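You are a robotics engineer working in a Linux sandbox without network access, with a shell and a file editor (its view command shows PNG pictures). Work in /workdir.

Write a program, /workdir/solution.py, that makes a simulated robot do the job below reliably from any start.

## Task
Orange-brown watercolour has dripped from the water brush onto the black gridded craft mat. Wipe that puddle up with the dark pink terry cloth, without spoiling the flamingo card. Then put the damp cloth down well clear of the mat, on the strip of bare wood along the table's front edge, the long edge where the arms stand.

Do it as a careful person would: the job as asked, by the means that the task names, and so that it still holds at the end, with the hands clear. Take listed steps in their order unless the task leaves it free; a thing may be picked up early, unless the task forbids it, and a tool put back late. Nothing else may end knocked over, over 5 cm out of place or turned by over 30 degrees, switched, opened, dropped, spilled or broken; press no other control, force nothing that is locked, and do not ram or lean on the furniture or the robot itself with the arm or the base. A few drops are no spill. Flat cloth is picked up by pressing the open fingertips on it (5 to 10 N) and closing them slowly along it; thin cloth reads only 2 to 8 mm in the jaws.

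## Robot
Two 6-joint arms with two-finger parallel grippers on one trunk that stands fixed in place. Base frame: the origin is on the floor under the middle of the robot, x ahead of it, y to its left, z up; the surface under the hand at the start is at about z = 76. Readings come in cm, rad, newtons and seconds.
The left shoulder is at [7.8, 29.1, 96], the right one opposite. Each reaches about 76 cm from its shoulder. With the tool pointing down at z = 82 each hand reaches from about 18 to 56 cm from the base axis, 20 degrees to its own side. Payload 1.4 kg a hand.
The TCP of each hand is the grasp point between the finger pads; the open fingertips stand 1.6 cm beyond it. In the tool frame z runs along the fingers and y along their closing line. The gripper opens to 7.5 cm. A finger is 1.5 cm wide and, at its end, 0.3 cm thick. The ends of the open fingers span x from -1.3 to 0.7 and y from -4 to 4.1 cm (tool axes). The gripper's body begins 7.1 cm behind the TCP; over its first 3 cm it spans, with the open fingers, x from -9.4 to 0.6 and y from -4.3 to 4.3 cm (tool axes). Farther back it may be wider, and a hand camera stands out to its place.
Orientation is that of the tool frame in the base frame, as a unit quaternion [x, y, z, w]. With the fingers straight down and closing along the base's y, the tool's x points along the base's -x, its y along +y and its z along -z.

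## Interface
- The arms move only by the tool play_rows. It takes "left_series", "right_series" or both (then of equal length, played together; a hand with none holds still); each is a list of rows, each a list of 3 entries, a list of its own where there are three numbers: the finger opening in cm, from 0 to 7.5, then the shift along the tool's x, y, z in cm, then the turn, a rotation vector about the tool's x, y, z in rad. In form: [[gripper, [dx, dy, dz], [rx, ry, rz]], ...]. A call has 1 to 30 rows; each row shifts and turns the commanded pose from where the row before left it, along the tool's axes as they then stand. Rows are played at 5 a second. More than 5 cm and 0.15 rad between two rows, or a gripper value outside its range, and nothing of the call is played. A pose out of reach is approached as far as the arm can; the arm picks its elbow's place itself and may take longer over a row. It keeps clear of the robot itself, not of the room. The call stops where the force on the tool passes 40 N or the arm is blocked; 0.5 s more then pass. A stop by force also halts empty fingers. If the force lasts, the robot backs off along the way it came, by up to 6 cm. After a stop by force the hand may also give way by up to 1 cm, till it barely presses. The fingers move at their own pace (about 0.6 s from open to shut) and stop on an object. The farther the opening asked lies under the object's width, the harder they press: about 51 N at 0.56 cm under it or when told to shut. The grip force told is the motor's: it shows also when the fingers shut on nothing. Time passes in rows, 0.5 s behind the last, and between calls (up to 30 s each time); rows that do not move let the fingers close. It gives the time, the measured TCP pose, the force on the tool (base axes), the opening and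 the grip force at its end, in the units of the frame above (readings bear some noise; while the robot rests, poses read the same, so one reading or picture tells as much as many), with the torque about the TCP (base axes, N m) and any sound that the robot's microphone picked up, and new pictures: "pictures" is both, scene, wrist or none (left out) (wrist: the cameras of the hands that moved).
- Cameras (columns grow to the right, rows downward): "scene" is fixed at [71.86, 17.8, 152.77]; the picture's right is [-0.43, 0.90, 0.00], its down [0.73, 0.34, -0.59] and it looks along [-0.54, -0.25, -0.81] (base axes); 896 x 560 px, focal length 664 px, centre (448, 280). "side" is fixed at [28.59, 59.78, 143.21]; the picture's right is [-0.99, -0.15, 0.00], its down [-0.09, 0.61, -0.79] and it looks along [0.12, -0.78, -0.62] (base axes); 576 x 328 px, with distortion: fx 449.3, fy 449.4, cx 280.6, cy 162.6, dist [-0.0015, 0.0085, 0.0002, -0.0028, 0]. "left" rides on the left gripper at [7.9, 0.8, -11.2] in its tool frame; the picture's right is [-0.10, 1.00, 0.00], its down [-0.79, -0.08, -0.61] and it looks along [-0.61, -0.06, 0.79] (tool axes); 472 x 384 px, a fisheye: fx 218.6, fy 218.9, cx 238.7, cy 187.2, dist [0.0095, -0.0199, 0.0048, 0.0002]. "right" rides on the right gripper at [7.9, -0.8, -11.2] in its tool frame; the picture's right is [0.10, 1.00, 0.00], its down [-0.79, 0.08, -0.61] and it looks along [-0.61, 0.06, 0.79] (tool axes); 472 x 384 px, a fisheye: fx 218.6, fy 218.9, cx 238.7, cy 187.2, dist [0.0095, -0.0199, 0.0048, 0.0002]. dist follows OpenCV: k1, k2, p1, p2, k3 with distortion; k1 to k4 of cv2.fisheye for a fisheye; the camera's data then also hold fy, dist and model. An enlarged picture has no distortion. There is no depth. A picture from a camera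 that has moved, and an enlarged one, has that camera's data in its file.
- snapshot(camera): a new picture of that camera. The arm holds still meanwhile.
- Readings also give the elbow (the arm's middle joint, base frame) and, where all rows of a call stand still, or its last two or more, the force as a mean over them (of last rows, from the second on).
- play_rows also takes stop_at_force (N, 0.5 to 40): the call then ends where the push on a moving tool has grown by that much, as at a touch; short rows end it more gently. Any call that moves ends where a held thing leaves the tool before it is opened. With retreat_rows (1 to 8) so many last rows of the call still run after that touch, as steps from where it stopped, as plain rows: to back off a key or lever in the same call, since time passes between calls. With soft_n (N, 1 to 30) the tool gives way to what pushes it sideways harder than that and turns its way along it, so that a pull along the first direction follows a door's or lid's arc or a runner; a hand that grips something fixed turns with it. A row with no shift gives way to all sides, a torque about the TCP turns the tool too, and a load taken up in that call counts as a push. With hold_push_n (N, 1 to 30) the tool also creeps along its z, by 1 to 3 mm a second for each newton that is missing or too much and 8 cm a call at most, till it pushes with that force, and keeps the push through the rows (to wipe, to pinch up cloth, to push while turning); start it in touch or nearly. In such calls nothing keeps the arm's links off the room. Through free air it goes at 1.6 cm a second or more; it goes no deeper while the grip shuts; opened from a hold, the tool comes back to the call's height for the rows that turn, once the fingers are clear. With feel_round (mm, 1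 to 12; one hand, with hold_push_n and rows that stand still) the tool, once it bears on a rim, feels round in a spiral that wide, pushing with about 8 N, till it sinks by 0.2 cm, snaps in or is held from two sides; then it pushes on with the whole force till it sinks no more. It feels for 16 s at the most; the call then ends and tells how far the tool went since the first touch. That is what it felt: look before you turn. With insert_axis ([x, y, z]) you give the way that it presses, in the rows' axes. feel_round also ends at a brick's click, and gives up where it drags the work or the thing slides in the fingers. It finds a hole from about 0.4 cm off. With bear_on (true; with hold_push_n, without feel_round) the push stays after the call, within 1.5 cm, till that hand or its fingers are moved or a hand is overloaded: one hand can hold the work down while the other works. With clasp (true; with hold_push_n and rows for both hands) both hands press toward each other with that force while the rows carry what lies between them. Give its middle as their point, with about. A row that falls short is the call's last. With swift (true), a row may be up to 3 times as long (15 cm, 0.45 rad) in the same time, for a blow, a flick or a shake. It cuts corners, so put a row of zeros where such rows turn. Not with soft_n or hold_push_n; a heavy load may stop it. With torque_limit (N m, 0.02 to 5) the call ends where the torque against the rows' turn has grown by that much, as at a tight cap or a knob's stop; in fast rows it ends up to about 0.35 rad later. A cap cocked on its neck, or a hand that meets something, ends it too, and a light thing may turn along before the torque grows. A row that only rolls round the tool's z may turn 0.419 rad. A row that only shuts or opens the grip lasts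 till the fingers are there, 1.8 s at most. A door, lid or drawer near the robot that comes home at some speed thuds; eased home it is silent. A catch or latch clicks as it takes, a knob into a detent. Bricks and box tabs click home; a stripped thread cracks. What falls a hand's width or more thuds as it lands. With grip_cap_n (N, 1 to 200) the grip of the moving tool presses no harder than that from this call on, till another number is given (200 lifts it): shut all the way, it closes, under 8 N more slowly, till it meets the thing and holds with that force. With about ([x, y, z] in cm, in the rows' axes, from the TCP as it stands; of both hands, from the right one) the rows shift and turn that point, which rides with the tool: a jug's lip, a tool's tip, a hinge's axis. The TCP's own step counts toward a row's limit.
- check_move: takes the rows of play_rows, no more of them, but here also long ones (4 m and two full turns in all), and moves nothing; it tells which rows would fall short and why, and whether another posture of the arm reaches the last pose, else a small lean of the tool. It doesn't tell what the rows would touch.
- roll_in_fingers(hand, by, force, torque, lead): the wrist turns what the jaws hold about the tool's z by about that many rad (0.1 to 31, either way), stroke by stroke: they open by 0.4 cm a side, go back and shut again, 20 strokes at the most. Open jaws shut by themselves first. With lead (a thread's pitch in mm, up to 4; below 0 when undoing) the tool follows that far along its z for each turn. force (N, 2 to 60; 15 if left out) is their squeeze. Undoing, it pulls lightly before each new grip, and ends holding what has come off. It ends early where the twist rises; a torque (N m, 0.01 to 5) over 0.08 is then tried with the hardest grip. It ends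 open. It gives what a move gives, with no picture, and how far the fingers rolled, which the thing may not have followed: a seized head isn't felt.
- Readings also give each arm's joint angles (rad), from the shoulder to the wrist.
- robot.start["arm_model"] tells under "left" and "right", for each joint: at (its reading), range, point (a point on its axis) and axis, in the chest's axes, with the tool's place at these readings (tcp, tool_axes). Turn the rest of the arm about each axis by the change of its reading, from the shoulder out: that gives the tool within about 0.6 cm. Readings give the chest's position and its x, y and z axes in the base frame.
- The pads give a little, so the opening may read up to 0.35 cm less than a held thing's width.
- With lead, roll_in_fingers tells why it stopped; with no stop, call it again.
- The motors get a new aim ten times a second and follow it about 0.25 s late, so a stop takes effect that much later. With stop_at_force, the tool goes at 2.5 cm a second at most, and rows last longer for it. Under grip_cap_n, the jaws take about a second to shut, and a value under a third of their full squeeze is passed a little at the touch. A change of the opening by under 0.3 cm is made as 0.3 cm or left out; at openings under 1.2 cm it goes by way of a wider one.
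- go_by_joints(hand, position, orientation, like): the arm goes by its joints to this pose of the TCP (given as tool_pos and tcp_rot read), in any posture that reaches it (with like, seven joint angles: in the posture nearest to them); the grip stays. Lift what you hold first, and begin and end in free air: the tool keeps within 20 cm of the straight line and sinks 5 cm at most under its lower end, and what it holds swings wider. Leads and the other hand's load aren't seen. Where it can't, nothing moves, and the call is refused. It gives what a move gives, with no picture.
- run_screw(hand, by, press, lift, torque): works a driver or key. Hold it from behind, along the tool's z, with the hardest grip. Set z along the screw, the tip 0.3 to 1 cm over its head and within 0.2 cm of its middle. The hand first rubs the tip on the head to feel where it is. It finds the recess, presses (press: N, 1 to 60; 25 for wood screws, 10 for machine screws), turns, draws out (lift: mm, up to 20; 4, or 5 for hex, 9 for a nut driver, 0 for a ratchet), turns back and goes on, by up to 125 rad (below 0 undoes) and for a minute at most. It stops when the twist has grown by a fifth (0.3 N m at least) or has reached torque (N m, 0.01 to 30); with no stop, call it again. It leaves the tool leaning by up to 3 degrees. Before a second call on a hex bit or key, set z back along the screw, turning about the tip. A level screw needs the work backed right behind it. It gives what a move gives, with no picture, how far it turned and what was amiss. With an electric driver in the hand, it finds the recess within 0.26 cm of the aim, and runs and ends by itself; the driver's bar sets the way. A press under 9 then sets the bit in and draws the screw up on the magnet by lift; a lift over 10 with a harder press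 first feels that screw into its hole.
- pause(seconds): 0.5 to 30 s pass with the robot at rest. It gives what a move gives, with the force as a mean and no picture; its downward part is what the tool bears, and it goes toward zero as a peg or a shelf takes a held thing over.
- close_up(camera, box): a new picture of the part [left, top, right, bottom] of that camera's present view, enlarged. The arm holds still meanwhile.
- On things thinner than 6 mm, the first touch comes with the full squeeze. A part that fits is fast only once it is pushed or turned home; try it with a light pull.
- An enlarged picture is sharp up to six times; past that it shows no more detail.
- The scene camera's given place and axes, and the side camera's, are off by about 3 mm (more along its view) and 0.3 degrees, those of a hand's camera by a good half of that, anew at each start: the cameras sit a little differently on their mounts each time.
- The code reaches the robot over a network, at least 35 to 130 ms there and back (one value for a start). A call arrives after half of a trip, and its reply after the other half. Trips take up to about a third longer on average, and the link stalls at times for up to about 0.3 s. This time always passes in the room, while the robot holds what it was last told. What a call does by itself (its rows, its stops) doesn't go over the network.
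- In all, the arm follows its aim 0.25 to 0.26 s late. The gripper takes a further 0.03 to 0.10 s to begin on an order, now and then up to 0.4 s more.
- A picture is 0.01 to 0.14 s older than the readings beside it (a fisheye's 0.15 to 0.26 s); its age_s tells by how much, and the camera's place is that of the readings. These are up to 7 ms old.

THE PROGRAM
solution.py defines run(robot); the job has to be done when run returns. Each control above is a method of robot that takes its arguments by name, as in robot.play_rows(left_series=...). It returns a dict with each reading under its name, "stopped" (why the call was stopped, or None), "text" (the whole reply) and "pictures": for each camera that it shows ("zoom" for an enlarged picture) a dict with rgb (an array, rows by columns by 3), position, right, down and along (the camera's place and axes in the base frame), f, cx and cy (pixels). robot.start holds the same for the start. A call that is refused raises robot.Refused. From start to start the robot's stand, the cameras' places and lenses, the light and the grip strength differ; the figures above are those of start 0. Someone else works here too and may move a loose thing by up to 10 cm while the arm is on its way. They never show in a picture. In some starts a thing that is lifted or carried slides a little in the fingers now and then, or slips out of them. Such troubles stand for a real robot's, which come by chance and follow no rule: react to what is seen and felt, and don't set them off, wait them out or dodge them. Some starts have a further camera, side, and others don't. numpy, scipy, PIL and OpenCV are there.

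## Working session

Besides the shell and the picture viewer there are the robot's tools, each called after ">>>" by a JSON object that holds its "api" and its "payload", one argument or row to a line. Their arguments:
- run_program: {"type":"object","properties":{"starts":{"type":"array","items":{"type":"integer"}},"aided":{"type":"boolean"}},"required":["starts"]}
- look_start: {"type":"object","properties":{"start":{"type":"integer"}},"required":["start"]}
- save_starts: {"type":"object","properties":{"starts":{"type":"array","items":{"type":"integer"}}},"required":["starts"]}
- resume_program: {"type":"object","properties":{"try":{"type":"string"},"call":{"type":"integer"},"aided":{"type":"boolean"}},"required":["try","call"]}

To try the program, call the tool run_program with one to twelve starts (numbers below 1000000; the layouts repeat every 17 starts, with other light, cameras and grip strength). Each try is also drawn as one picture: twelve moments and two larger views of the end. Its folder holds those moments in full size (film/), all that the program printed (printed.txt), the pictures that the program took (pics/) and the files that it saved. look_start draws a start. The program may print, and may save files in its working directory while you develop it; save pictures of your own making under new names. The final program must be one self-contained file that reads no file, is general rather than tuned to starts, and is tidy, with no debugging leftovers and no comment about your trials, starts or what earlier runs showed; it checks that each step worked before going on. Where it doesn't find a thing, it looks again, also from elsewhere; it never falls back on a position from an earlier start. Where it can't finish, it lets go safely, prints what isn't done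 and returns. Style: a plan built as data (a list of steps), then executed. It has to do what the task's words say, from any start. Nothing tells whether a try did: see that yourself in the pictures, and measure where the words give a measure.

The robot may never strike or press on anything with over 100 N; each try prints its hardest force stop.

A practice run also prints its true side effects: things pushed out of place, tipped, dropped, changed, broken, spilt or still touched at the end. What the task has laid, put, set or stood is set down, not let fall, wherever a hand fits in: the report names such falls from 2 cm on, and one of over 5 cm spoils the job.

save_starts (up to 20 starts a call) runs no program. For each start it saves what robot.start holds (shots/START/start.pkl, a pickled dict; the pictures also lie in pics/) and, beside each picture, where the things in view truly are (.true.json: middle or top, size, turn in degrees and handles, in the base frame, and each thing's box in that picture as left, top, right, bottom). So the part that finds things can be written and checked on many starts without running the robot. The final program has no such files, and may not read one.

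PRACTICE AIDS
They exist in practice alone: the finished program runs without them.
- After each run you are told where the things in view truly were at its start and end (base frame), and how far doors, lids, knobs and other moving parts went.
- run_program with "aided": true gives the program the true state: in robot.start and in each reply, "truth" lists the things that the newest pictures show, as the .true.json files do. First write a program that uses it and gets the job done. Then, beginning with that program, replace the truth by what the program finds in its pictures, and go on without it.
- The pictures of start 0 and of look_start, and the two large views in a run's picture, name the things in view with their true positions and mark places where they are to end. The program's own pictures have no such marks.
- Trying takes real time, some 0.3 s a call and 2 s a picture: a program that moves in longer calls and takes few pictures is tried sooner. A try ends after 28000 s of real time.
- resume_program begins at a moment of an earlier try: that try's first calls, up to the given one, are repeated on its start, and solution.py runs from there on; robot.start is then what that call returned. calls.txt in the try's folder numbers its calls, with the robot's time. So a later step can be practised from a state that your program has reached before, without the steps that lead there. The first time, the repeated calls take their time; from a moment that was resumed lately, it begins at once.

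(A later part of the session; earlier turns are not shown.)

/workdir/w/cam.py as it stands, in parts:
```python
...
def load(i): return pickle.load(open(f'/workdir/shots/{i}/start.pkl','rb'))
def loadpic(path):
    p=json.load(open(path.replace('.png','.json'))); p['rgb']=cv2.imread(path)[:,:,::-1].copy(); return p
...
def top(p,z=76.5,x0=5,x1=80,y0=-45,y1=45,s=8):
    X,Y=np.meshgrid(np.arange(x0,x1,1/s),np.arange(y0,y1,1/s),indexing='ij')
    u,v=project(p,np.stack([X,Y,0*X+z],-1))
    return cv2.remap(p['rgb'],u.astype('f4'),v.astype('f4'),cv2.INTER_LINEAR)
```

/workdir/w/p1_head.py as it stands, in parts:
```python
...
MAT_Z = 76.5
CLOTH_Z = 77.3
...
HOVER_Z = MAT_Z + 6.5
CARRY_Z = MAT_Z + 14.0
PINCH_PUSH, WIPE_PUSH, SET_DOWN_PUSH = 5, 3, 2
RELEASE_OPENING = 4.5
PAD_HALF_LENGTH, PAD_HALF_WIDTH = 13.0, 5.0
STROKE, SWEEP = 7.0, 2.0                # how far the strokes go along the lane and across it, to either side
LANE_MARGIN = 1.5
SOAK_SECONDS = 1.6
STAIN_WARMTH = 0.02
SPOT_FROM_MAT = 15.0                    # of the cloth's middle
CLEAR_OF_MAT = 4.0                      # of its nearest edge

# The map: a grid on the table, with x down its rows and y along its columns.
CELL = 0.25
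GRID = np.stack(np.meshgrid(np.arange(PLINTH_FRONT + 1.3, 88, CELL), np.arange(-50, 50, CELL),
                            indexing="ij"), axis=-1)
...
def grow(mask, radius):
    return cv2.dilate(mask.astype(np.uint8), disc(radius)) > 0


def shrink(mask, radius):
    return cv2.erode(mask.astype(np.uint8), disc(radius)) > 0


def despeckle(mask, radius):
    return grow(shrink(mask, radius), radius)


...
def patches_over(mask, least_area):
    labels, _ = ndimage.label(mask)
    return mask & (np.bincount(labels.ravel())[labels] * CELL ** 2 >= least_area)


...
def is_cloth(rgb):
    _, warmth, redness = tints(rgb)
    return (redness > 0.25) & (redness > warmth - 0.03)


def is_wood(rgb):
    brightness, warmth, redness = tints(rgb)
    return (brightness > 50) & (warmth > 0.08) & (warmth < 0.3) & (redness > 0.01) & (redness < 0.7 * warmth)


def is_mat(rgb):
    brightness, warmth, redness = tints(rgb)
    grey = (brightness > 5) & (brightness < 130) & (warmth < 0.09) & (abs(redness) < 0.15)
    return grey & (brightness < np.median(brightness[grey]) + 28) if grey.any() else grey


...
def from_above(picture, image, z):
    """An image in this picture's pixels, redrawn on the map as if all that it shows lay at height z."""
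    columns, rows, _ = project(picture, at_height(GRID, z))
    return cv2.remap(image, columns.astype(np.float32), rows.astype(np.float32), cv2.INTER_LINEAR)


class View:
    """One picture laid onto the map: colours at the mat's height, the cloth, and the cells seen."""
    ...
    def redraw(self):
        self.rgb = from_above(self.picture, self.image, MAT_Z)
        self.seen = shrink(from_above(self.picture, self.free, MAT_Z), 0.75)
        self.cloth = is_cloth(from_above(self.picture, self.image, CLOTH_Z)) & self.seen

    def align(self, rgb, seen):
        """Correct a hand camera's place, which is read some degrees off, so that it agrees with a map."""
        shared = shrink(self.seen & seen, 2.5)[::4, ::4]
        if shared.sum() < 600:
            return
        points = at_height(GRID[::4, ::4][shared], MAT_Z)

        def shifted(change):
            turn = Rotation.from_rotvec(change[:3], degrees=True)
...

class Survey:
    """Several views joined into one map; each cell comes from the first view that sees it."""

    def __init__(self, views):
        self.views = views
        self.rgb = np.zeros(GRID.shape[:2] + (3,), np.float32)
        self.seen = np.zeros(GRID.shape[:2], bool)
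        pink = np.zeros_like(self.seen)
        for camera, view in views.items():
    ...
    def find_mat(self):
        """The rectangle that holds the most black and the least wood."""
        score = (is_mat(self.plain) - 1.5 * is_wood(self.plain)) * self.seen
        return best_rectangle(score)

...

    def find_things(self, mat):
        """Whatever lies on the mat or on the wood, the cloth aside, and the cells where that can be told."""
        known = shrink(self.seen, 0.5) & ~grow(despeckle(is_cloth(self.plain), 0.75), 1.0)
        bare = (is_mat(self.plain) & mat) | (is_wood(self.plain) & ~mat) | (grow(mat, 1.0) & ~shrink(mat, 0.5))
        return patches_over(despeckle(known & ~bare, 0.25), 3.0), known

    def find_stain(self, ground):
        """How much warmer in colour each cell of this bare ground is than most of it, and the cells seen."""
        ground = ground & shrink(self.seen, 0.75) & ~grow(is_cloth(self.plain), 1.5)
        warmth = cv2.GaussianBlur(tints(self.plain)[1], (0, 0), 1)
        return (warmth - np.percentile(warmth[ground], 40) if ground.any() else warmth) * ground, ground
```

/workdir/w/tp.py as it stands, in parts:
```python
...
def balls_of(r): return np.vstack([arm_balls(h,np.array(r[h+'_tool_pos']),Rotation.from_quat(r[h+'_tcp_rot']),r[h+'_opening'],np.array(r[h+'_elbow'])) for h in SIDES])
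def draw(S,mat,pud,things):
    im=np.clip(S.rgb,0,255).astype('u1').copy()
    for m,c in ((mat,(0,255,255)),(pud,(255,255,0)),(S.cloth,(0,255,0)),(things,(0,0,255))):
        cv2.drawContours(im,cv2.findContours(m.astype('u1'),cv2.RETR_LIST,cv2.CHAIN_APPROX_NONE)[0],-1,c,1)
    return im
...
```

```bash
cd /workdir; cat runs/007_start19/log.txt
```

```text
2.1 r n=7 push=None pos=[26.23, -25.95, 110.12] F=[0.1, 2.7, 0.1] op=7.5 gf=0.2  
      cloth [59.4, -1.8, 77.2] lo [ 53.2 -15.4  76.8] hi [66.6  8.4 78.1] 0.52
choose_pinch Pinch(hand='right', place=array([59.5, -2. ]), heading=60, lean=36)
7.2 r n=14 push=None pos=[59.24, -2.08, 83.22] F=[-9.1, -4.1, -0.2] op=7.5 gf=0.1  
      cloth [59.4, -1.8, 77.2] lo [ 53.2 -15.4  76.8] hi [66.6  8.4 78.1] 0.52
9.1 r n=4 push=None pos=[59.44, -1.85, 79.39] F=[-3.8, -2.0, 3.1] op=7.5 gf=0.0  
      cloth [59.4, -1.7, 77.2] lo [ 53.2 -15.3  76.8] hi [66.7  8.5 78.1] 0.51
20.7 r n=27 push=5 pos=[60.09, -0.72, 78.83] F=[1.9, -0.2, 8.1] op=0.9 gf=23.8  
      cloth [60.7, -0.5, 77.6] lo [ 54.2 -12.9  76.7] hi [67.8 11.5 78.3] 0.39
22.2 r n=5 push=None pos=[56.32, -3.02, 80.81] F=[9.3, 2.6, -3.1] op=0.9 gf=23.6  
      cloth [57.2, -3.1, 78.4] lo [ 51.7 -15.1  76.8] hi [65.3  8.5 79.5] 0.36
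24.1 r n=6 push=None pos=[56.17, -3.15, 89.5] F=[-8.8, -3.5, -3.2] op=0.9 gf=23.5  
      cloth [56.1, -3.1, 85.3] lo [ 49.3 -11.3  78.4] hi [62.4  5.9 85.6] 0.22
choose_lane Lane(middle=array([46.5,  1.8]), heading=0, lean=30, along=array([-3.5,  7. ]), across=array([-0. ,  1.7]))
27.1 r n=9 push=None pos=[46.36, 2.59, 90.94] F=[-3.2, -3.3, -0.9] op=0.88 gf=23.0  
      cloth [46.7, 2.7, 86.7] lo [39.1 -0.3 79.6] hi [54.9  7.5 86.6] 0.21
30.9 r n=16 push=None pos=[46.54, 2.77, 80.46] F=[-0.2, -0.7, 2.3] op=0.88 gf=22.8  
      cloth [46.5, 3.4, 78.1] lo [36.1 -0.4 76.3] hi [57.8  9.1 78.6] 0.31
32.8 r n=7 push=3 pos=[46.86, 2.95, 79.28] F=[-0.4, -1.4, 4.0] op=0.88 gf=22.9  
      cloth [46.6, 3.5, 77.8] lo [36.3 -0.9 76.3] hi [58.   9.2 78.9] 0.32
34.8 r n=7 push=3 pos=[53.96, 3.15, 79.16] F=[-7.7, -6.2, 4.5] op=0.88 gf=22.5  
      cloth [53.2, 4.1, 77.9] lo [42.7 -1.7 76.8] hi [64.3 10.9 78.6] 0.34
37.4 r n=10 push=3 pos=[47.2, 2.72, 78.93] F=[4.5, 2.0, 6.2] op=0.88 gf=22.9  
      cloth [47.3, 3.1, 77.8] lo [36.7 -3.  76.3] hi [58.8 10.  78.7] 0.34
40.0 r n=10 push=3 pos=[54.65, 1.46, 78.99] F=[-8.9, -5.0, 6.1] op=0.9 gf=22.9  
      cloth [53.9, 2.5, 77.8] lo [43.4 -3.8 76.8] hi [65.1  9.7 78.3] 0.35
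42.7 r n=11 push=3 pos=[47.04, 3.75, 78.96] F=[4.3, 1.3, 6.6] op=0.88 gf=23.0  
      cloth [47.1, 4.1, 77.7] lo [36.6 -2.3 76.3] hi [58.6 11.  78.7] 0.35
45.3 r n=10 push=3 pos=[54.59, 3.24, 78.99] F=[-8.5, -5.0, 6.9] op=0.9 gf=22.9  
      cloth [53.9, 4.2, 77.8] lo [43.4 -2.2 76.8] hi [65.  11.3 78.3] 0.35
47.9 r n=10 push=3 pos=[47.57, 3.15, 78.91] F=[7.1, 2.9, 6.2] op=0.9 gf=23.0  
      cloth [47.7, 3.6, 77.7] lo [37.1 -2.7 76.3] hi [59.3 10.5 78.6] 0.35
49.9 r n=7 push=3 pos=[51.61, 2.54, 78.9] F=[-8.5, -5.2, 8.5] op=0.9 gf=22.9  
      cloth [51.0, 3.6, 77.8] lo [40.4 -2.9 76.8] hi [62.2 10.6 78.3] 0.36
51.5 r n=5 push=None pos=[48.82, 0.02, 82.3] F=[-1.0, 0.0, -1.8] op=0.88 gf=23.3  
      cloth [48.7, 0.9, 79.1] lo [39.  -3.8 76.4] hi [60.2  8.6 77.3] 0.34
53.0 r n=5 push=None pos=[46.53, 2.3, 89.38] F=[0.6, 0.6, -1.8] op=0.88 gf=23.0  
      cloth [46.9, 2.2, 85.1] lo [38.9 -0.9 78.1] hi [55.   7.  84.9] 0.22
choose_spot Spot(place=array([27.5,  7. ]), heading=np.float64(90.0), lean=16)
54.4 r n=4 push=None pos=[36.3, 2.53, 90.08] F=[4.3, 5.9, -0.1] op=0.88 gf=22.4  
      cloth [36.6, 2.5, 85.9] lo [28.7 -0.3 79.1] hi [44.3  7.7 85.9] 0.22
57.8 r n=14 push=None pos=[27.89, 6.5, 90.65] F=[-2.4, -3.5, -2.5] op=0.88 gf=22.7  
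      cloth [27.6, 6.0, 86.3] lo [24.1 -0.6 77.7] hi [29.9 14.3 85.2] 0.19
stain max 0.011 [1.1, 0.0, 0.0, 0.0, 0.0] seen 189.4375
choose_spot Spot(place=array([27.,  7.]), heading=np.float64(90.0), lean=16)
60.9 r n=9 push=None pos=[28.32, 7.37, 79.67] F=[0.6, 0.1, 3.3] op=0.88 gf=22.9  
      cloth [27.8, 6.3, 77.8] lo [22.2 -3.3 76.3] hi [29.  15.3 77.8] 0.25
62.5 r n=5 push=2 pos=[28.33, 7.37, 79.4] F=[-0.5, -1.4, 3.5] op=0.88 gf=22.4  
      cloth [27.8, 6.3, 77.7] lo [22.3 -3.3 76.3] hi [29.  15.3 77.7] 0.25
64.7 r n=8 push=None pos=[28.47, 7.39, 79.41] F=[0.3, -1.2, 1.2] op=4.46 gf=0.0  
      cloth [26.8, 6.1, 77.7] lo [20.4 -4.3 76.3] hi [30.3 12.3 77.8] 0.29
66.0 r n=4 push=None pos=[27.84, 6.47, 86.31] F=[1.0, -0.3, -1.8] op=4.46 gf=0.0  
      cloth [26.9, 5.8, 77.9] lo [20.2 -4.6 76.3] hi [29.8 12.  78. ] 0.3
67.0 r n=2 push=None pos=[27.87, 6.43, 91.84] F=[-0.4, -1.9, -3.4] op=4.46 gf=0.0  
      cloth [26.9, 5.8, 77.9] lo [20.2 -4.6 76.3] hi [29.8 12.  78. ] 0.3
69.6 r n=10 push=None pos=[25.99, -26.09, 109.17] F=[-1.5, 1.9, -4.8] op=7.47 gf=0.0  
      cloth [26.9, 5.8, 77.9] lo [20.2 -4.6 76.3] hi [29.8 12.  78. ] 0.3
```

View /workdir/runs/007_start18/film.png

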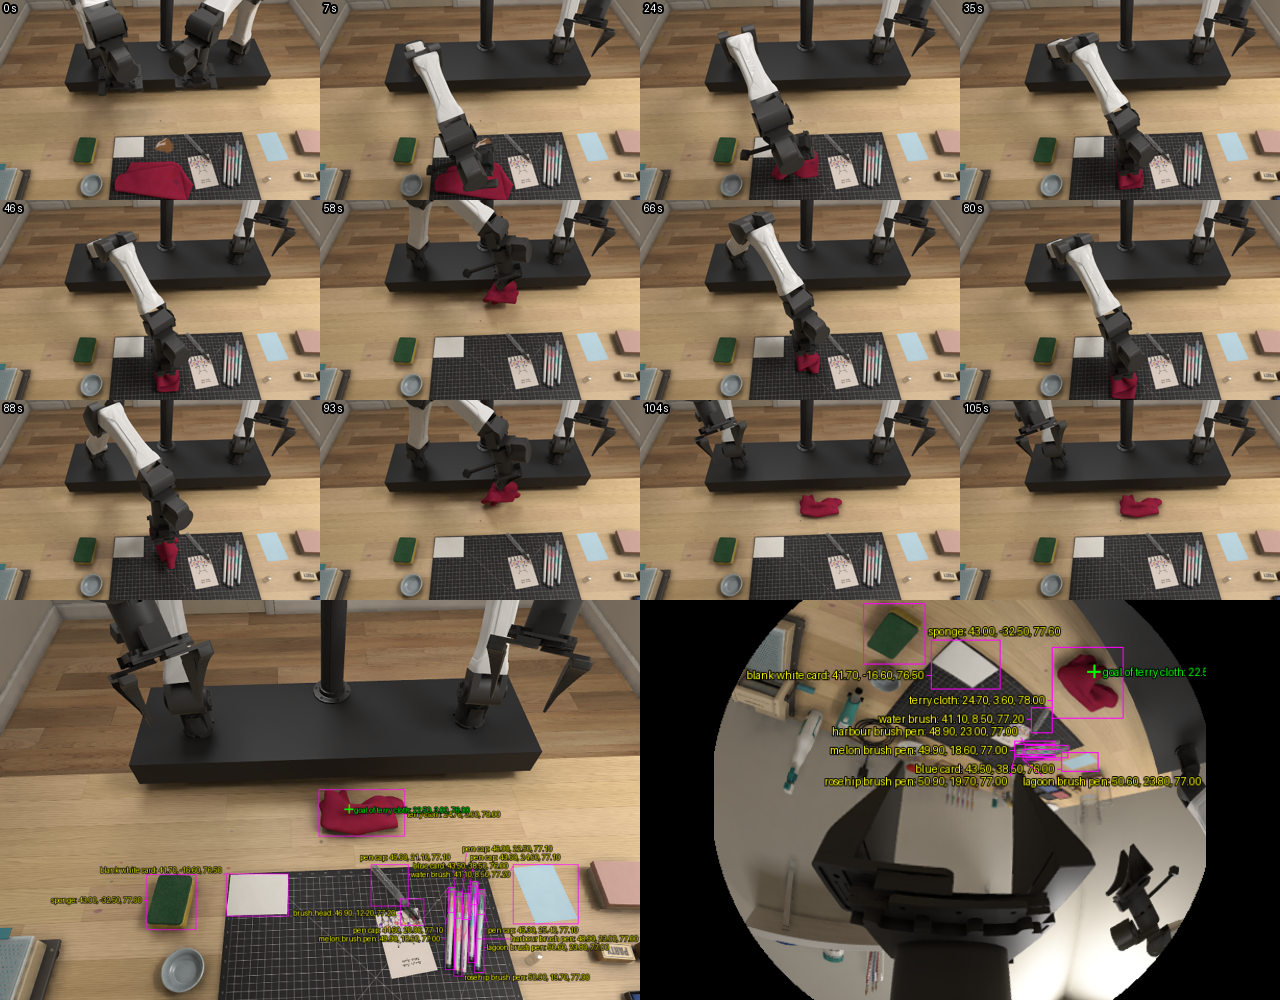

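View /workdir/runs/007_start18/maps.jpg

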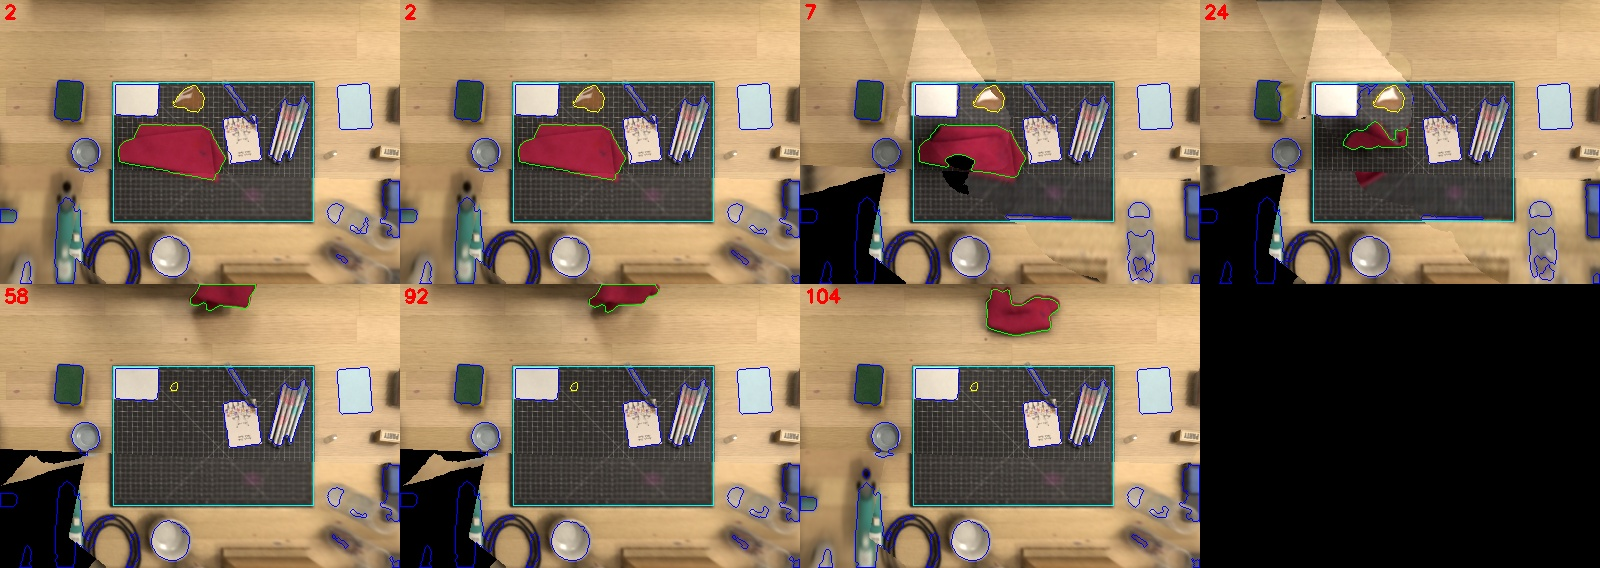

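```bash
cd /workdir; cat w/cam.py; cat runs/007_start18/calls.txt | cut -c1-120 | head -60; cat runs/007_start18/pics/021_scene.json
```

```text
import numpy as np,cv2,pickle,json
def load(i): return pickle.load(open(f'/workdir/shots/{i}/start.pkl','rb'))
def loadpic(path):
    p=json.load(open(path.replace('.png','.json'))); p['rgb']=cv2.imread(path)[:,:,::-1].copy(); return p
def project(p,P):
    d=np.asarray(P,float)-np.asarray(p['position'])
    x,y,z=d@np.asarray(p['right']),d@np.asarray(p['down']),d@np.asarray(p['along'])
    k=p.get('dist'); m=p.get('model')
    if m=='fisheye':
        r=np.hypot(x,y)+1e-9; th=np.arctan2(r,z); t2=th*th
        td=th*(1+t2*(k[0]+t2*(k[1]+t2*(k[2]+t2*k[3])))); a,b=x/r*td,y/r*td
    else:
        z=np.maximum(z,1e-3); a,b=x/z,y/z
        if k is not None:
            r2=a*a+b*b; g=1+r2*(k[0]+r2*(k[1]+r2*k[4]))
            a,b=a*g+2*k[2]*a*b+k[3]*(r2+2*a*a), b*g+k[2]*(r2+2*b*b)+2*k[3]*a*b
    return p['f']*a+p['cx'],p.get('fy',p['f'])*b+p['cy']
def top(p,z=76.5,x0=5,x1=80,y0=-45,y1=45,s=8):
    X,Y=np.meshgrid(np.arange(x0,x1,1/s),np.arange(y0,y1,1/s),indexing='ij')
    u,v=project(p,np.stack([X,Y,0*X+z],-1))
    return cv2.remap(p['rgb'],u.astype('f4'),v.astype('f4'),cv2.INTER_LINEAR)
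1 2.0 s play_rows
2 2.1 s snapshot
3 2.2 s snapshot
4 2.4 s snapshot
5 2.5 s snapshot
6 2.9 s snapshot
7 3.0 s snapshot
8 3.2 s snapshot
9 3.3 s snapshot
10 7.0 s play_rows
11 7.1 s snapshot
12 7.2 s snapshot
13 7.3 s snapshot
14 8.9 s play_rows
15 20.7 s play_rows
16 22.2 s play_rows
17 23.8 s play_rows
18 23.9 s snapshot
19 24.0 s snapshot
20 24.1 s snapshot
21 27.5 s play_rows
22 31.2 s play_rows
23 33.2 s play_rows
24 35.2 s play_rows
25 37.8 s play_rows
26 40.4 s play_rows
27 43.0 s play_rows
28 45.5 s play_rows
29 48.1 s play_rows
30 50.1 s play_rows
31 51.7 s play_rows
32 53.0 s play_rows
33 54.4 s play_rows
34 57.8 s play_rows
35 57.9 s snapshot
36 58.0 s close_up
37 58.1 s snapshot
38 58.3 s snapshot
39 58.4 s snapshot
40 62.0 s play_rows
41 65.8 s play_rows
42 67.7 s play_rows
43 69.7 s play_rows
44 72.3 s play_rows
45 74.9 s play_rows
46 77.5 s play_rows
47 80.0 s play_rows
48 82.6 s play_rows
49 84.6 s play_rows
50 86.2 s play_rows
51 87.6 s play_rows
52 89.0 s play_rows
53 92.4 s play_rows
54 92.5 s snapshot
55 92.6 s close_up
56 92.8 s snapshot
57 92.9 s snapshot
58 93.0 s snapshot
59 95.5 s play_rows
60 97.1 s play_rows
{"position": [74.01, -5.64, 153.3], "right": [0.0412, 0.9992, 0.0], "down": [0.8184, -0.0337, -0.5736], "along": [-0.5731, 0.0236, -0.8191], "f": 594.7, "cx": 448.0, "cy": 280.0, "age_s": 0.102}
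```

```bash
cd /workdir/w; cat > strip.py <<'E'
import sys,glob,cv2,numpy as np
from cam import *
run,a,b=sys.argv[1],int(sys.argv[2]),int(sys.argv[3])
cam=sys.argv[4] if len(sys.argv)>4 else 'scene'
n=int(run.split('start')[1])%17
dx=5 if n in (2,5,8,11,13,14,15,16) else 0; dy=-5 if n in (1,4,7,10,12) else 0
ims=[]
for f in sorted(glob.glob(f'/workdir/runs/{run}/pics/*_{cam}.png')):
    i=int(f.split('/')[-1][:3])
    if a<=i<=b:
        im=top(loadpic(f),76.5,27+dx,67+dx,-18+dy,22+dy,8).copy(); cv2.putText(im,str(i),(4,18),0,.6,(0,0,255),2); ims.append(im)
ims+=[ims[0]*0]*(-len(ims)%5)
cv2.imwrite('strip.jpg',np.vstack([np.hstack(ims[i:i+5]) for i in range(0,len(ims),5)])[:,:,::-1])
E
python3 strip.py 007_start18 18 34
```

```text
(no output)
```

View /workdir/w/strip.jpg

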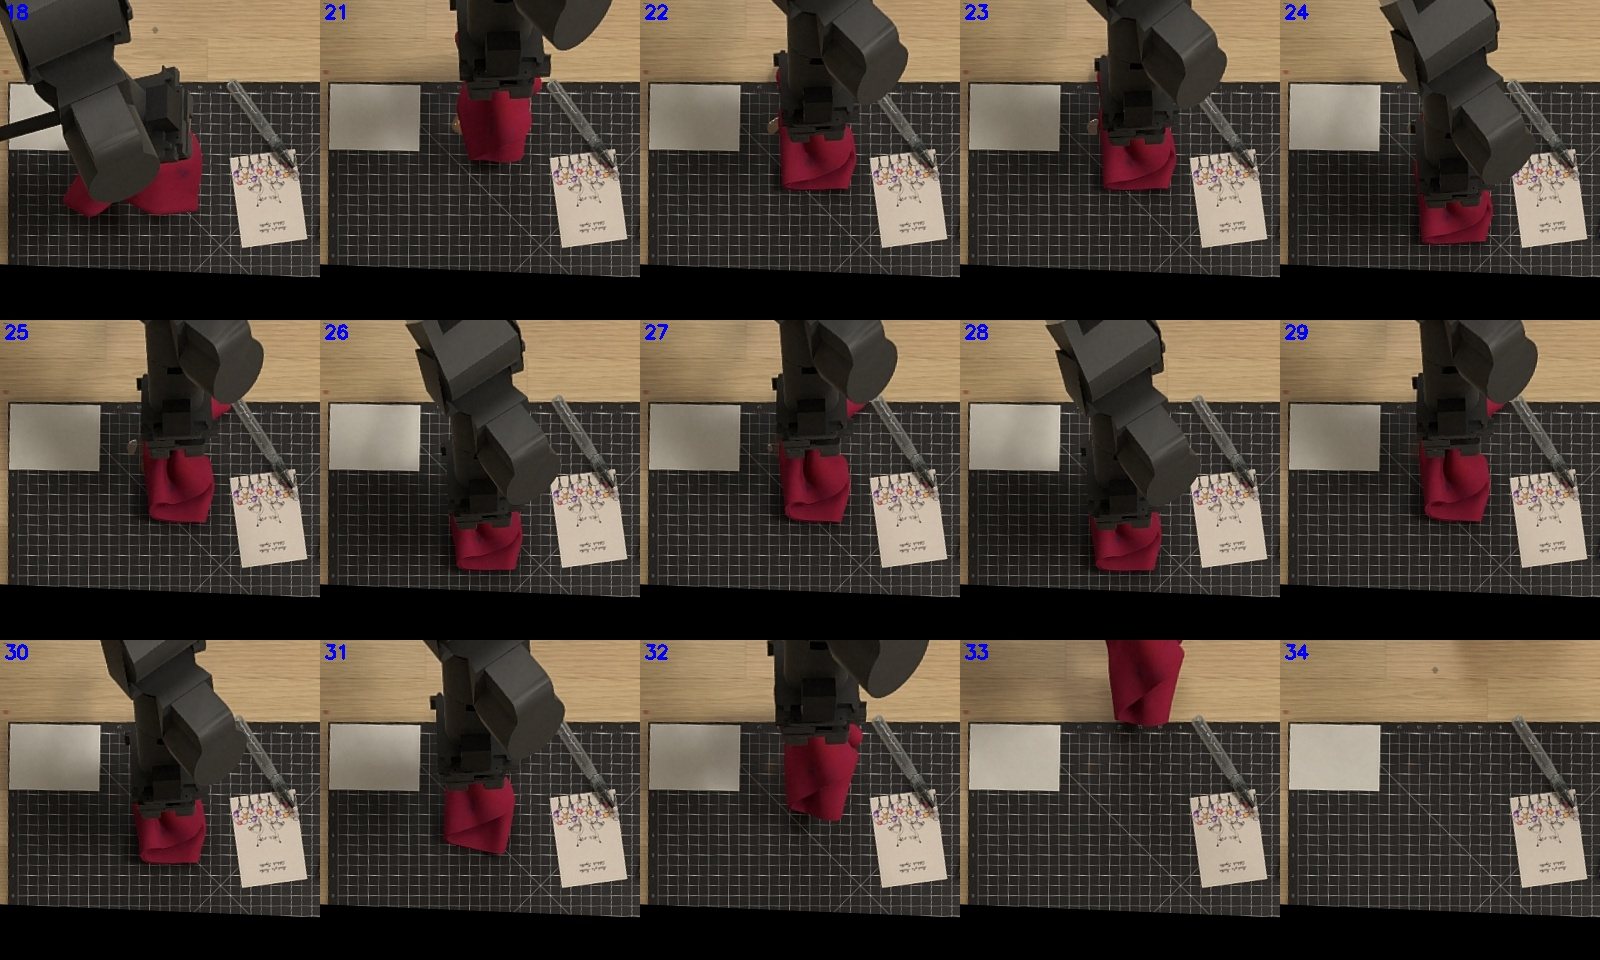

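```bash
cd /workdir/w; python3 strip.py 007_start17 18 34; cp strip.jpg s17.jpg; python3 strip.py 007_start19 18 34; cp strip.jpg s19.jpg; sed -n 14,42p ../runs/007_start17/log.txt
```

```text
choose_lane Lane(middle=array([41.6,  2.4]), heading=0, lean=20, along=array([-3.5,  7. ]), across=array([-1.4,  1.1]))
27.5 r n=13 push=None pos=[41.52, 2.25, 90.85] F=[-6.5, -6.8, -2.3] op=0.86 gf=21.3  
      cloth [41.7, 1.7, 86.4] lo [34.7 -2.1 80.8] hi [49.4  7.3 86.7] 0.21
31.3 r n=16 push=None pos=[41.97, 2.57, 80.42] F=[0.3, 0.8, 1.4] op=0.86 gf=20.6  
      cloth [41.9, 1.6, 78.1] lo [31.9 -3.6 76.4] hi [50.1  7.4 78.7] 0.32
33.4 r n=7 push=3 pos=[42.1, 2.71, 79.19] F=[-1.0, -0.5, 3.3] op=0.86 gf=20.8  
      cloth [42.1, 1.6, 77.9] lo [31.9 -3.6 76.3] hi [50.3  7.5 78.9] 0.33
35.4 r n=7 push=3 pos=[49.1, 2.53, 79.07] F=[-8.4, -5.8, 3.9] op=0.86 gf=20.8  
      cloth [48.6, 1.3, 77.7] lo [37.2 -5.3 76.8] hi [57.5  7.3 79. ] 0.37
38.0 r n=10 push=3 pos=[42.47, 2.34, 78.79] F=[7.4, 3.5, 5.6] op=0.86 gf=20.7  
      cloth [42.9, 0.9, 77.6] lo [31.5 -6.6 76.3] hi [52.1  6.9 78.8] 0.38
40.7 r n=10 push=3 pos=[49.6, 0.3, 78.83] F=[-10.2, -5.6, 5.8] op=0.86 gf=20.9  
      cloth [49.2, -0.5, 77.7] lo [37.4 -7.1 76.8] hi [58.3  5.3 78.9] 0.38
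43.5 r n=11 push=3 pos=[42.09, 4.02, 78.81] F=[5.1, 2.6, 6.2] op=0.86 gf=21.4  
      cloth [42.5, 2.4, 77.6] lo [31.3 -5.4 76.3] hi [51.7  8.5 78.8] 0.38
46.1 r n=10 push=3 pos=[49.5, 2.88, 78.92] F=[-8.2, -4.1, 5.6] op=0.86 gf=21.3  
      cloth [49.1, 1.9, 77.6] lo [37.4 -5.  76.8] hi [58.2  7.8 78.9] 0.38
48.7 r n=10 push=3 pos=[42.53, 3.09, 78.77] F=[4.2, 2.0, 8.5] op=0.86 gf=21.3  
      cloth [42.9, 1.7, 77.6] lo [31.5 -5.8 76.4] hi [52.5  7.7 78.8] 0.38
50.7 r n=7 push=3 pos=[46.33, 1.94, 78.83] F=[-5.8, -3.1, 8.3] op=0.86 gf=20.8  
      cloth [46.0, 1.1, 77.6] lo [34.2 -5.7 76.7] hi [55.3  7.  78.9] 0.38
52.3 r n=5 push=None pos=[44.07, -0.52, 82.91] F=[-4.2, -2.5, -2.4] op=0.86 gf=20.2  
      cloth [43.9, -0.9, 79.3] lo [33.3 -5.3 76.3] hi [55.9  4.  79.5] 0.31
53.7 r n=4 push=None pos=[41.84, 2.21, 89.87] F=[-3.1, -4.6, -2.9] op=0.86 gf=21.0  
      cloth [42.1, 1.9, 85.5] lo [34.6 -0.5 79.7] hi [52.5  7.5 85.8] 0.22
choose_spot Spot(place=array([23.5,  8. ]), heading=np.float64(88.99737379600609), lean=16)
55.1 r n=4 push=None pos=[31.25, 2.54, 90.21] F=[5.9, 6.9, 1.3] op=0.86 gf=21.1  
      cloth [31.5, 2.2, 85.7] lo [24.2 -0.6 80. ] hi [40.4  7.5 86.2] 0.23
58.3 r n=13 push=None pos=[24.04, 7.9, 90.55] F=[-3.5, -6.1, -1.9] op=0.86 gf=20.7  
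```

View /workdir/w/s17.jpg

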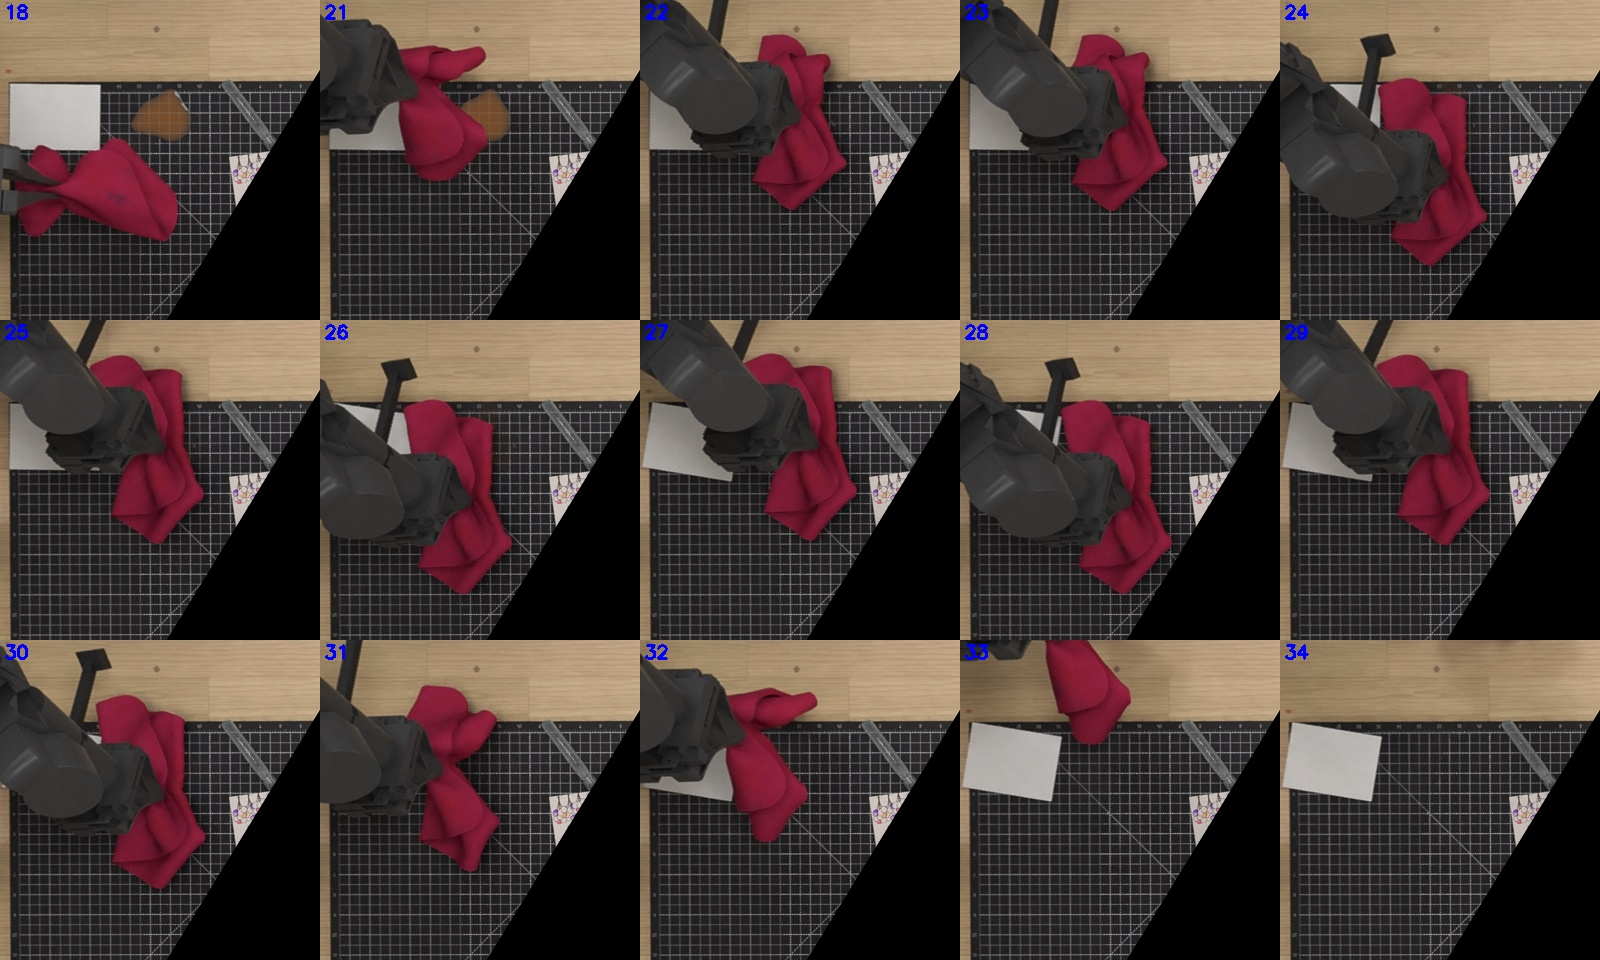

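View /workdir/w/s19.jpg

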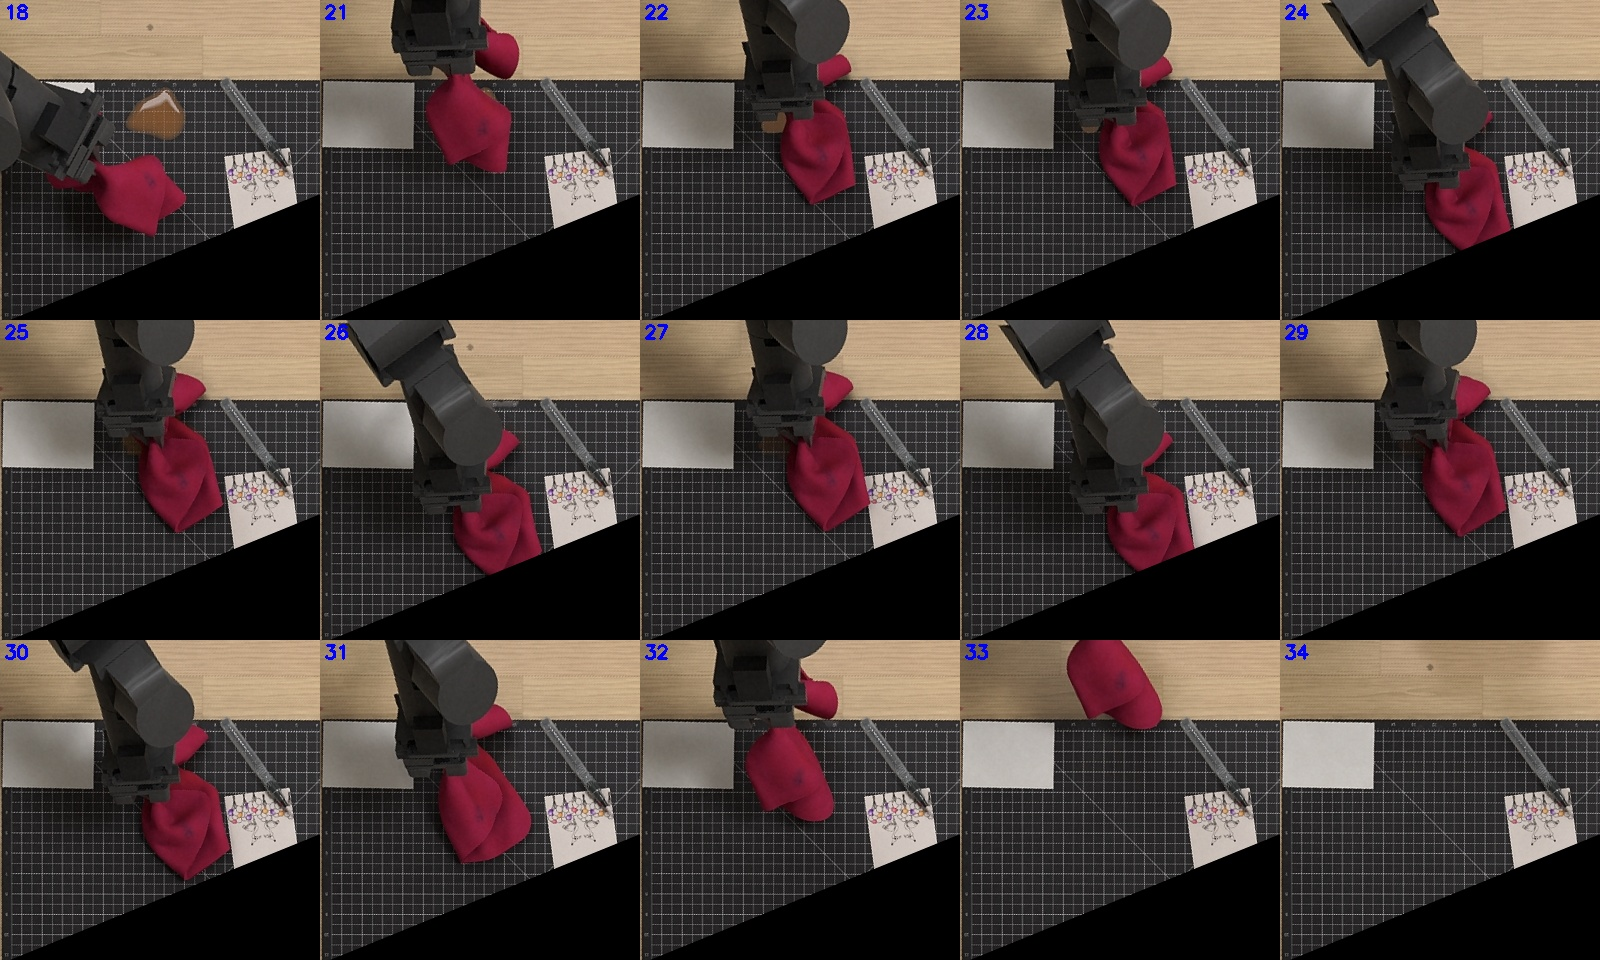

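```bash
cd /workdir/w; cat tp.py; cat tc.py; ls ../runs/006_start17; python3 -c "
import pickle
d=pickle.load(open('../runs/006_start17/looks.pkl','rb')); print(type(d), len(d)); 
x=d[0] if isinstance(d,list) else d
print(type(x), list(x.keys()) if isinstance(x,dict) else [type(i) for i in x])"
```

```text
import sys,glob,pickle,time
exec(open('p1_head.py').read())
def balls_of(r): return np.vstack([arm_balls(h,np.array(r[h+'_tool_pos']),Rotation.from_quat(r[h+'_tcp_rot']),r[h+'_opening'],np.array(r[h+'_elbow'])) for h in SIDES])
def draw(S,mat,pud,things):
    im=np.clip(S.rgb,0,255).astype('u1').copy()
    for m,c in ((mat,(0,255,255)),(pud,(255,255,0)),(S.cloth,(0,255,0)),(things,(0,0,255))):
        cv2.drawContours(im,cv2.findContours(m.astype('u1'),cv2.RETR_LIST,cv2.CHAIN_APPROX_NONE)[0],-1,c,1)
    return im
if __name__=='__main__':
  ims=[]
  for f in sorted(glob.glob('../runs/006*/looks.pkl')):
    r=pickle.load(open(f,'rb'))[1]; t=time.process_time(); b=balls_of(r)
    S=Survey({c:View(r['pictures'][c],b) for c in ('scene','right','left')})
    mat=S.find_mat(); h=long_axis(mat)[1]; pud=S.find_puddle(mat); th,known=S.find_things(mat)
    c=np.array([t_ for t_ in r['truth'] if t_['name']=='terry cloth'][0]['centre'][:2]); m,a=long_axis(S.cloth)
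    print(f[12:19],'side' in r['pictures'],r['pictures']['scene']['position'].round(),'t%.2f'%(time.process_time()-t),'cloth',(m-c).round(1),round(a%180),area(S.cloth),'pud',(GRID[pud].mean(0)-c).round(1),area(pud),'mat',(GRID[mat].min(0)-c).round(1),(GRID[mat].max(0)-c).round(1),round(h%180,1),np.percentile(tints(S.plain)[0][mat&is_mat(S.plain)],[50,95]).round())
    ims.append(draw(S,mat,pud,th))
  cv2.imwrite('t.png',np.vstack([np.hstack(ims[i:i+4]) for i in range(0,len(ims),4)])[:,:,::-1])
from tp import balls_of,glob,pickle,time
from sol import *
np.set_printoptions(precision=1, suppress=True, linewidth=200)
for f in sorted(glob.glob('../runs/006*/looks.pkl')):
    _,r,r2=pickle.load(open(f,'rb')); b=balls_of(r)
    S=Survey({c:View(r['pictures'][c],b) for c in ('scene','side','right','left')})
    mat=S.find_mat(); pud=S.find_puddle(mat); th,known=S.find_things(mat); th&=~grow(pud,2)
    t=time.process_time(); p=choose_pinch(S.cloth,th); t1=time.process_time(); l=choose_lane(p.hand,pud,mat,th); t2=time.process_time(); s=choose_spot(p.hand,mat,known&~mat&~th)
    S2=Survey({c:View(r2['pictures'][c],balls_of(r2)) for c in ('scene','side')})
    print(f[17:19],*p,'|',*l,'|',s.place,round(s.heading),s.lean,'t %.2f %.2f'%(t1-t,t2-t1),S2.cloth_moved_since(S),[float(area(despeckle((v.cloth^S.views[c].cloth)&v.seen&S.views[c].seen,.5))) for c,v in S2.views.items()])
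calls.txt
film
film.png
looks.pkl
pics
printed.txt
solution.py
<class 'list'> 3
<class 'dict'> ['stopped', 'text', 't', 'left_tool_pos', 'left_tcp_rot', 'left_wrist_force', 'left_moment', 'left_opening', 'left_grasp_force', 'left_joint angles', 'left_elbow', 'right_tool_pos', 'right_tcp_rot', 'right_wrist_force', 'right_moment', 'right_opening', 'right_grasp_force', 'right_joint angles', 'right_elbow', 'chest position', 'chest axes', 'truth', 'pictures', 'arm_model']
```

```bash
cd /workdir/w; cat > tv.py <<'E'
from tp import *
rows=[]
for f in sorted(glob.glob('../runs/006*/looks.pkl')):
    r=pickle.load(open(f,'rb'))[1]; b=balls_of(r)
    S=Survey({c:View(r['pictures'][c],b) for c in ('scene','side','right','left')})
    mat=S.find_mat(); i0,j0=np.argwhere(mat).min(0)-8; ims=[]
    for c,v in S.views.items():
        s=Survey({'x':v}); th,known=s.find_things(mat)
        ims.append(draw(s,mat,mat&False,th)[i0:i0+120,j0:j0+190])
    rows.append(np.hstack(ims))
cv2.imwrite('t.png',np.vstack([np.hstack(rows[i:i+2]) for i in range(0,8,2)])[:,:,::-1])
E
python3 tv.py
```

```text
(no output)
```

View /workdir/w/t.png

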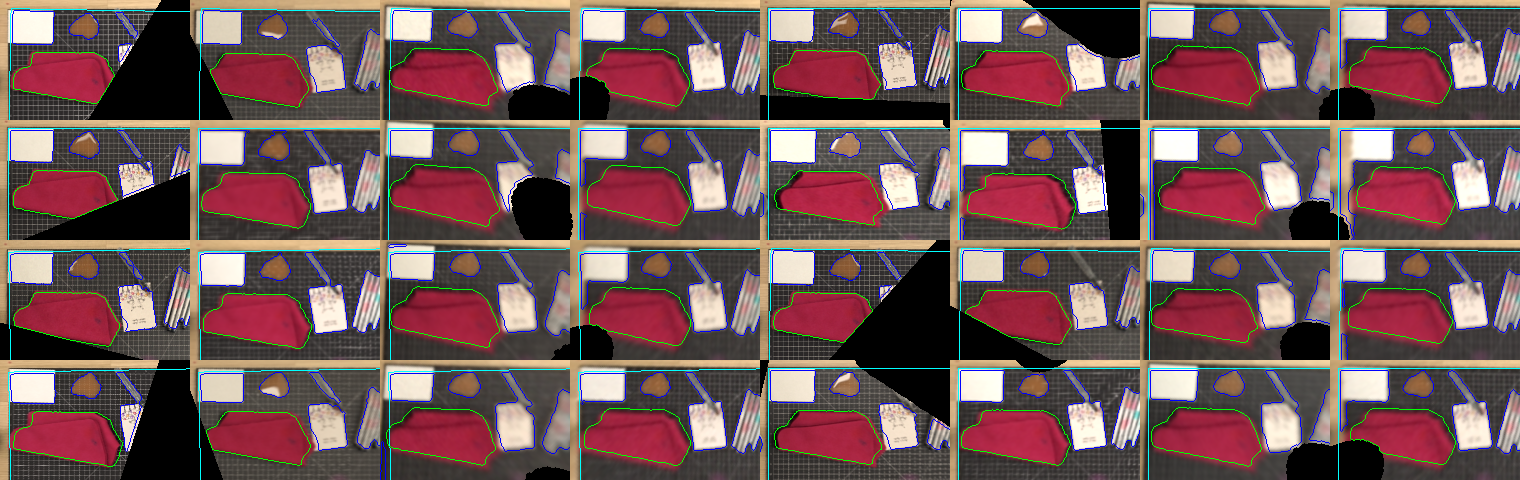

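```bash
cd /workdir/w; cp p1_head.py p1_v1.py; cp p2_body.py p2_v1.py; python3 - <<'E'
s=open('p1_head.py').read()
def rep(a,b):
    global s
    assert s.count(a)==1,a
    s=s.replace(a,b)
rep('''CARRY_Z = MAT_Z + 14.0''','''CARRY_Z = MAT_Z + 15.0''')
rep('''PAD_HALF_LENGTH, PAD_HALF_WIDTH = 13.0, 5.0
STROKE, SWEEP = 7.0, 2.0                # how far the strokes go along the lane and across it, to either side
LANE_MARGIN = 1.5
''','''PAD_HALF_LENGTH, PAD_HALF_WIDTH = 10.0, 5.5
STROKE, SWEEP = 6.5, 1.5                # how far the strokes go along the lane and across it, to either side
BERTH = 2.5                             # the room that the pad should leave to other things
''')
rep('''CLEAR_OF_MAT = 4.0                      # of its nearest edge
''','''CLEAR_OF_MAT = 4.0                      # of its nearest edge
MOST_SLIPS = 4
''')
rep('''        self.cloth = is_cloth(from_above(self.picture, self.image, CLOTH_Z)) & self.seen
''','''        self.cloth = is_cloth(from_above(self.picture, self.image, CLOTH_Z))

    def find_things(self, mat):
        """Whatever lies on the mat or on the wood, the cloth aside, and the cells where that can be told."""
        plain = cv2.medianBlur(self.rgb, 5)
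        known = shrink(self.seen, 0.5) & ~grow(despeckle(is_cloth(plain), 0.75), 1.0)
        bare = is_mat(plain * (known & mat)[..., None]) | (is_wood(plain) & ~mat)
        mat_edge = grow(mat, 1.0) & ~shrink(mat, 0.5)
        return known & ~bare & ~mat_edge, known
''')
a=s.index('    def find_things(self, mat):',s.index('class Survey')); b=s.index('    def find_stain')
s=s[:a]+'''    def find_things(self, mat):
        """The things that at least half of the cameras agree on, and the cells that two or more of them see."""
        votes, voters = np.sum([view.find_things(mat) for view in self.views.values()], axis=0)
        known = voters >= 2
        return patches_over(despeckle(known & (2 * votes >= voters), 0.25), 3.0), known

    def find_pad(self, near):
        """Where the held cloth lies on the table: what some camera shows pink and none shows bare."""
        pink = np.any([view.cloth for view in self.views.values()], axis=0)
        bare = np.any([view.seen & ~grow(view.cloth, 0.25) for view in self.views.values()], axis=0)
        return patches_over(despeckle(pink & ~bare & (np.linalg.norm(GRID - near, axis=-1) < 25), 0.5), 4.0)

'''+s[b:]
open('p1_head.py','w').write(s)
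E
cat > tv.py <<'E'
from tp import *
rows=[]
for f in sorted(glob.glob('../runs/006*/looks.pkl')):
    ims=[]
    for k,cams in ((1,('scene','side','right','left')),(1,('scene','right','left')),(2,('scene','side','left')),(2,('scene','left'))):
        r=pickle.load(open(f,'rb'))[k]; b=balls_of(r)
        S=Survey({c:View(r['pictures'][c],b) for c in cams if c in r['pictures']})
        if k==1: mat=S.find_mat(); i0,j0=np.argwhere(mat).min(0)-[70,8]
        th,known=S.find_things(mat); S.rgb[~known]*=.5
        ims.append(draw(S,mat,mat&False,th)[i0:i0+180,j0:j0+190])
    rows.append(np.hstack(ims))
cv2.imwrite('t.png',np.vstack([np.hstack(rows[i:i+2]) for i in range(0,8,2)])[:,:,::-1])
E
python3 tv.py
```

```text
(no output)
```

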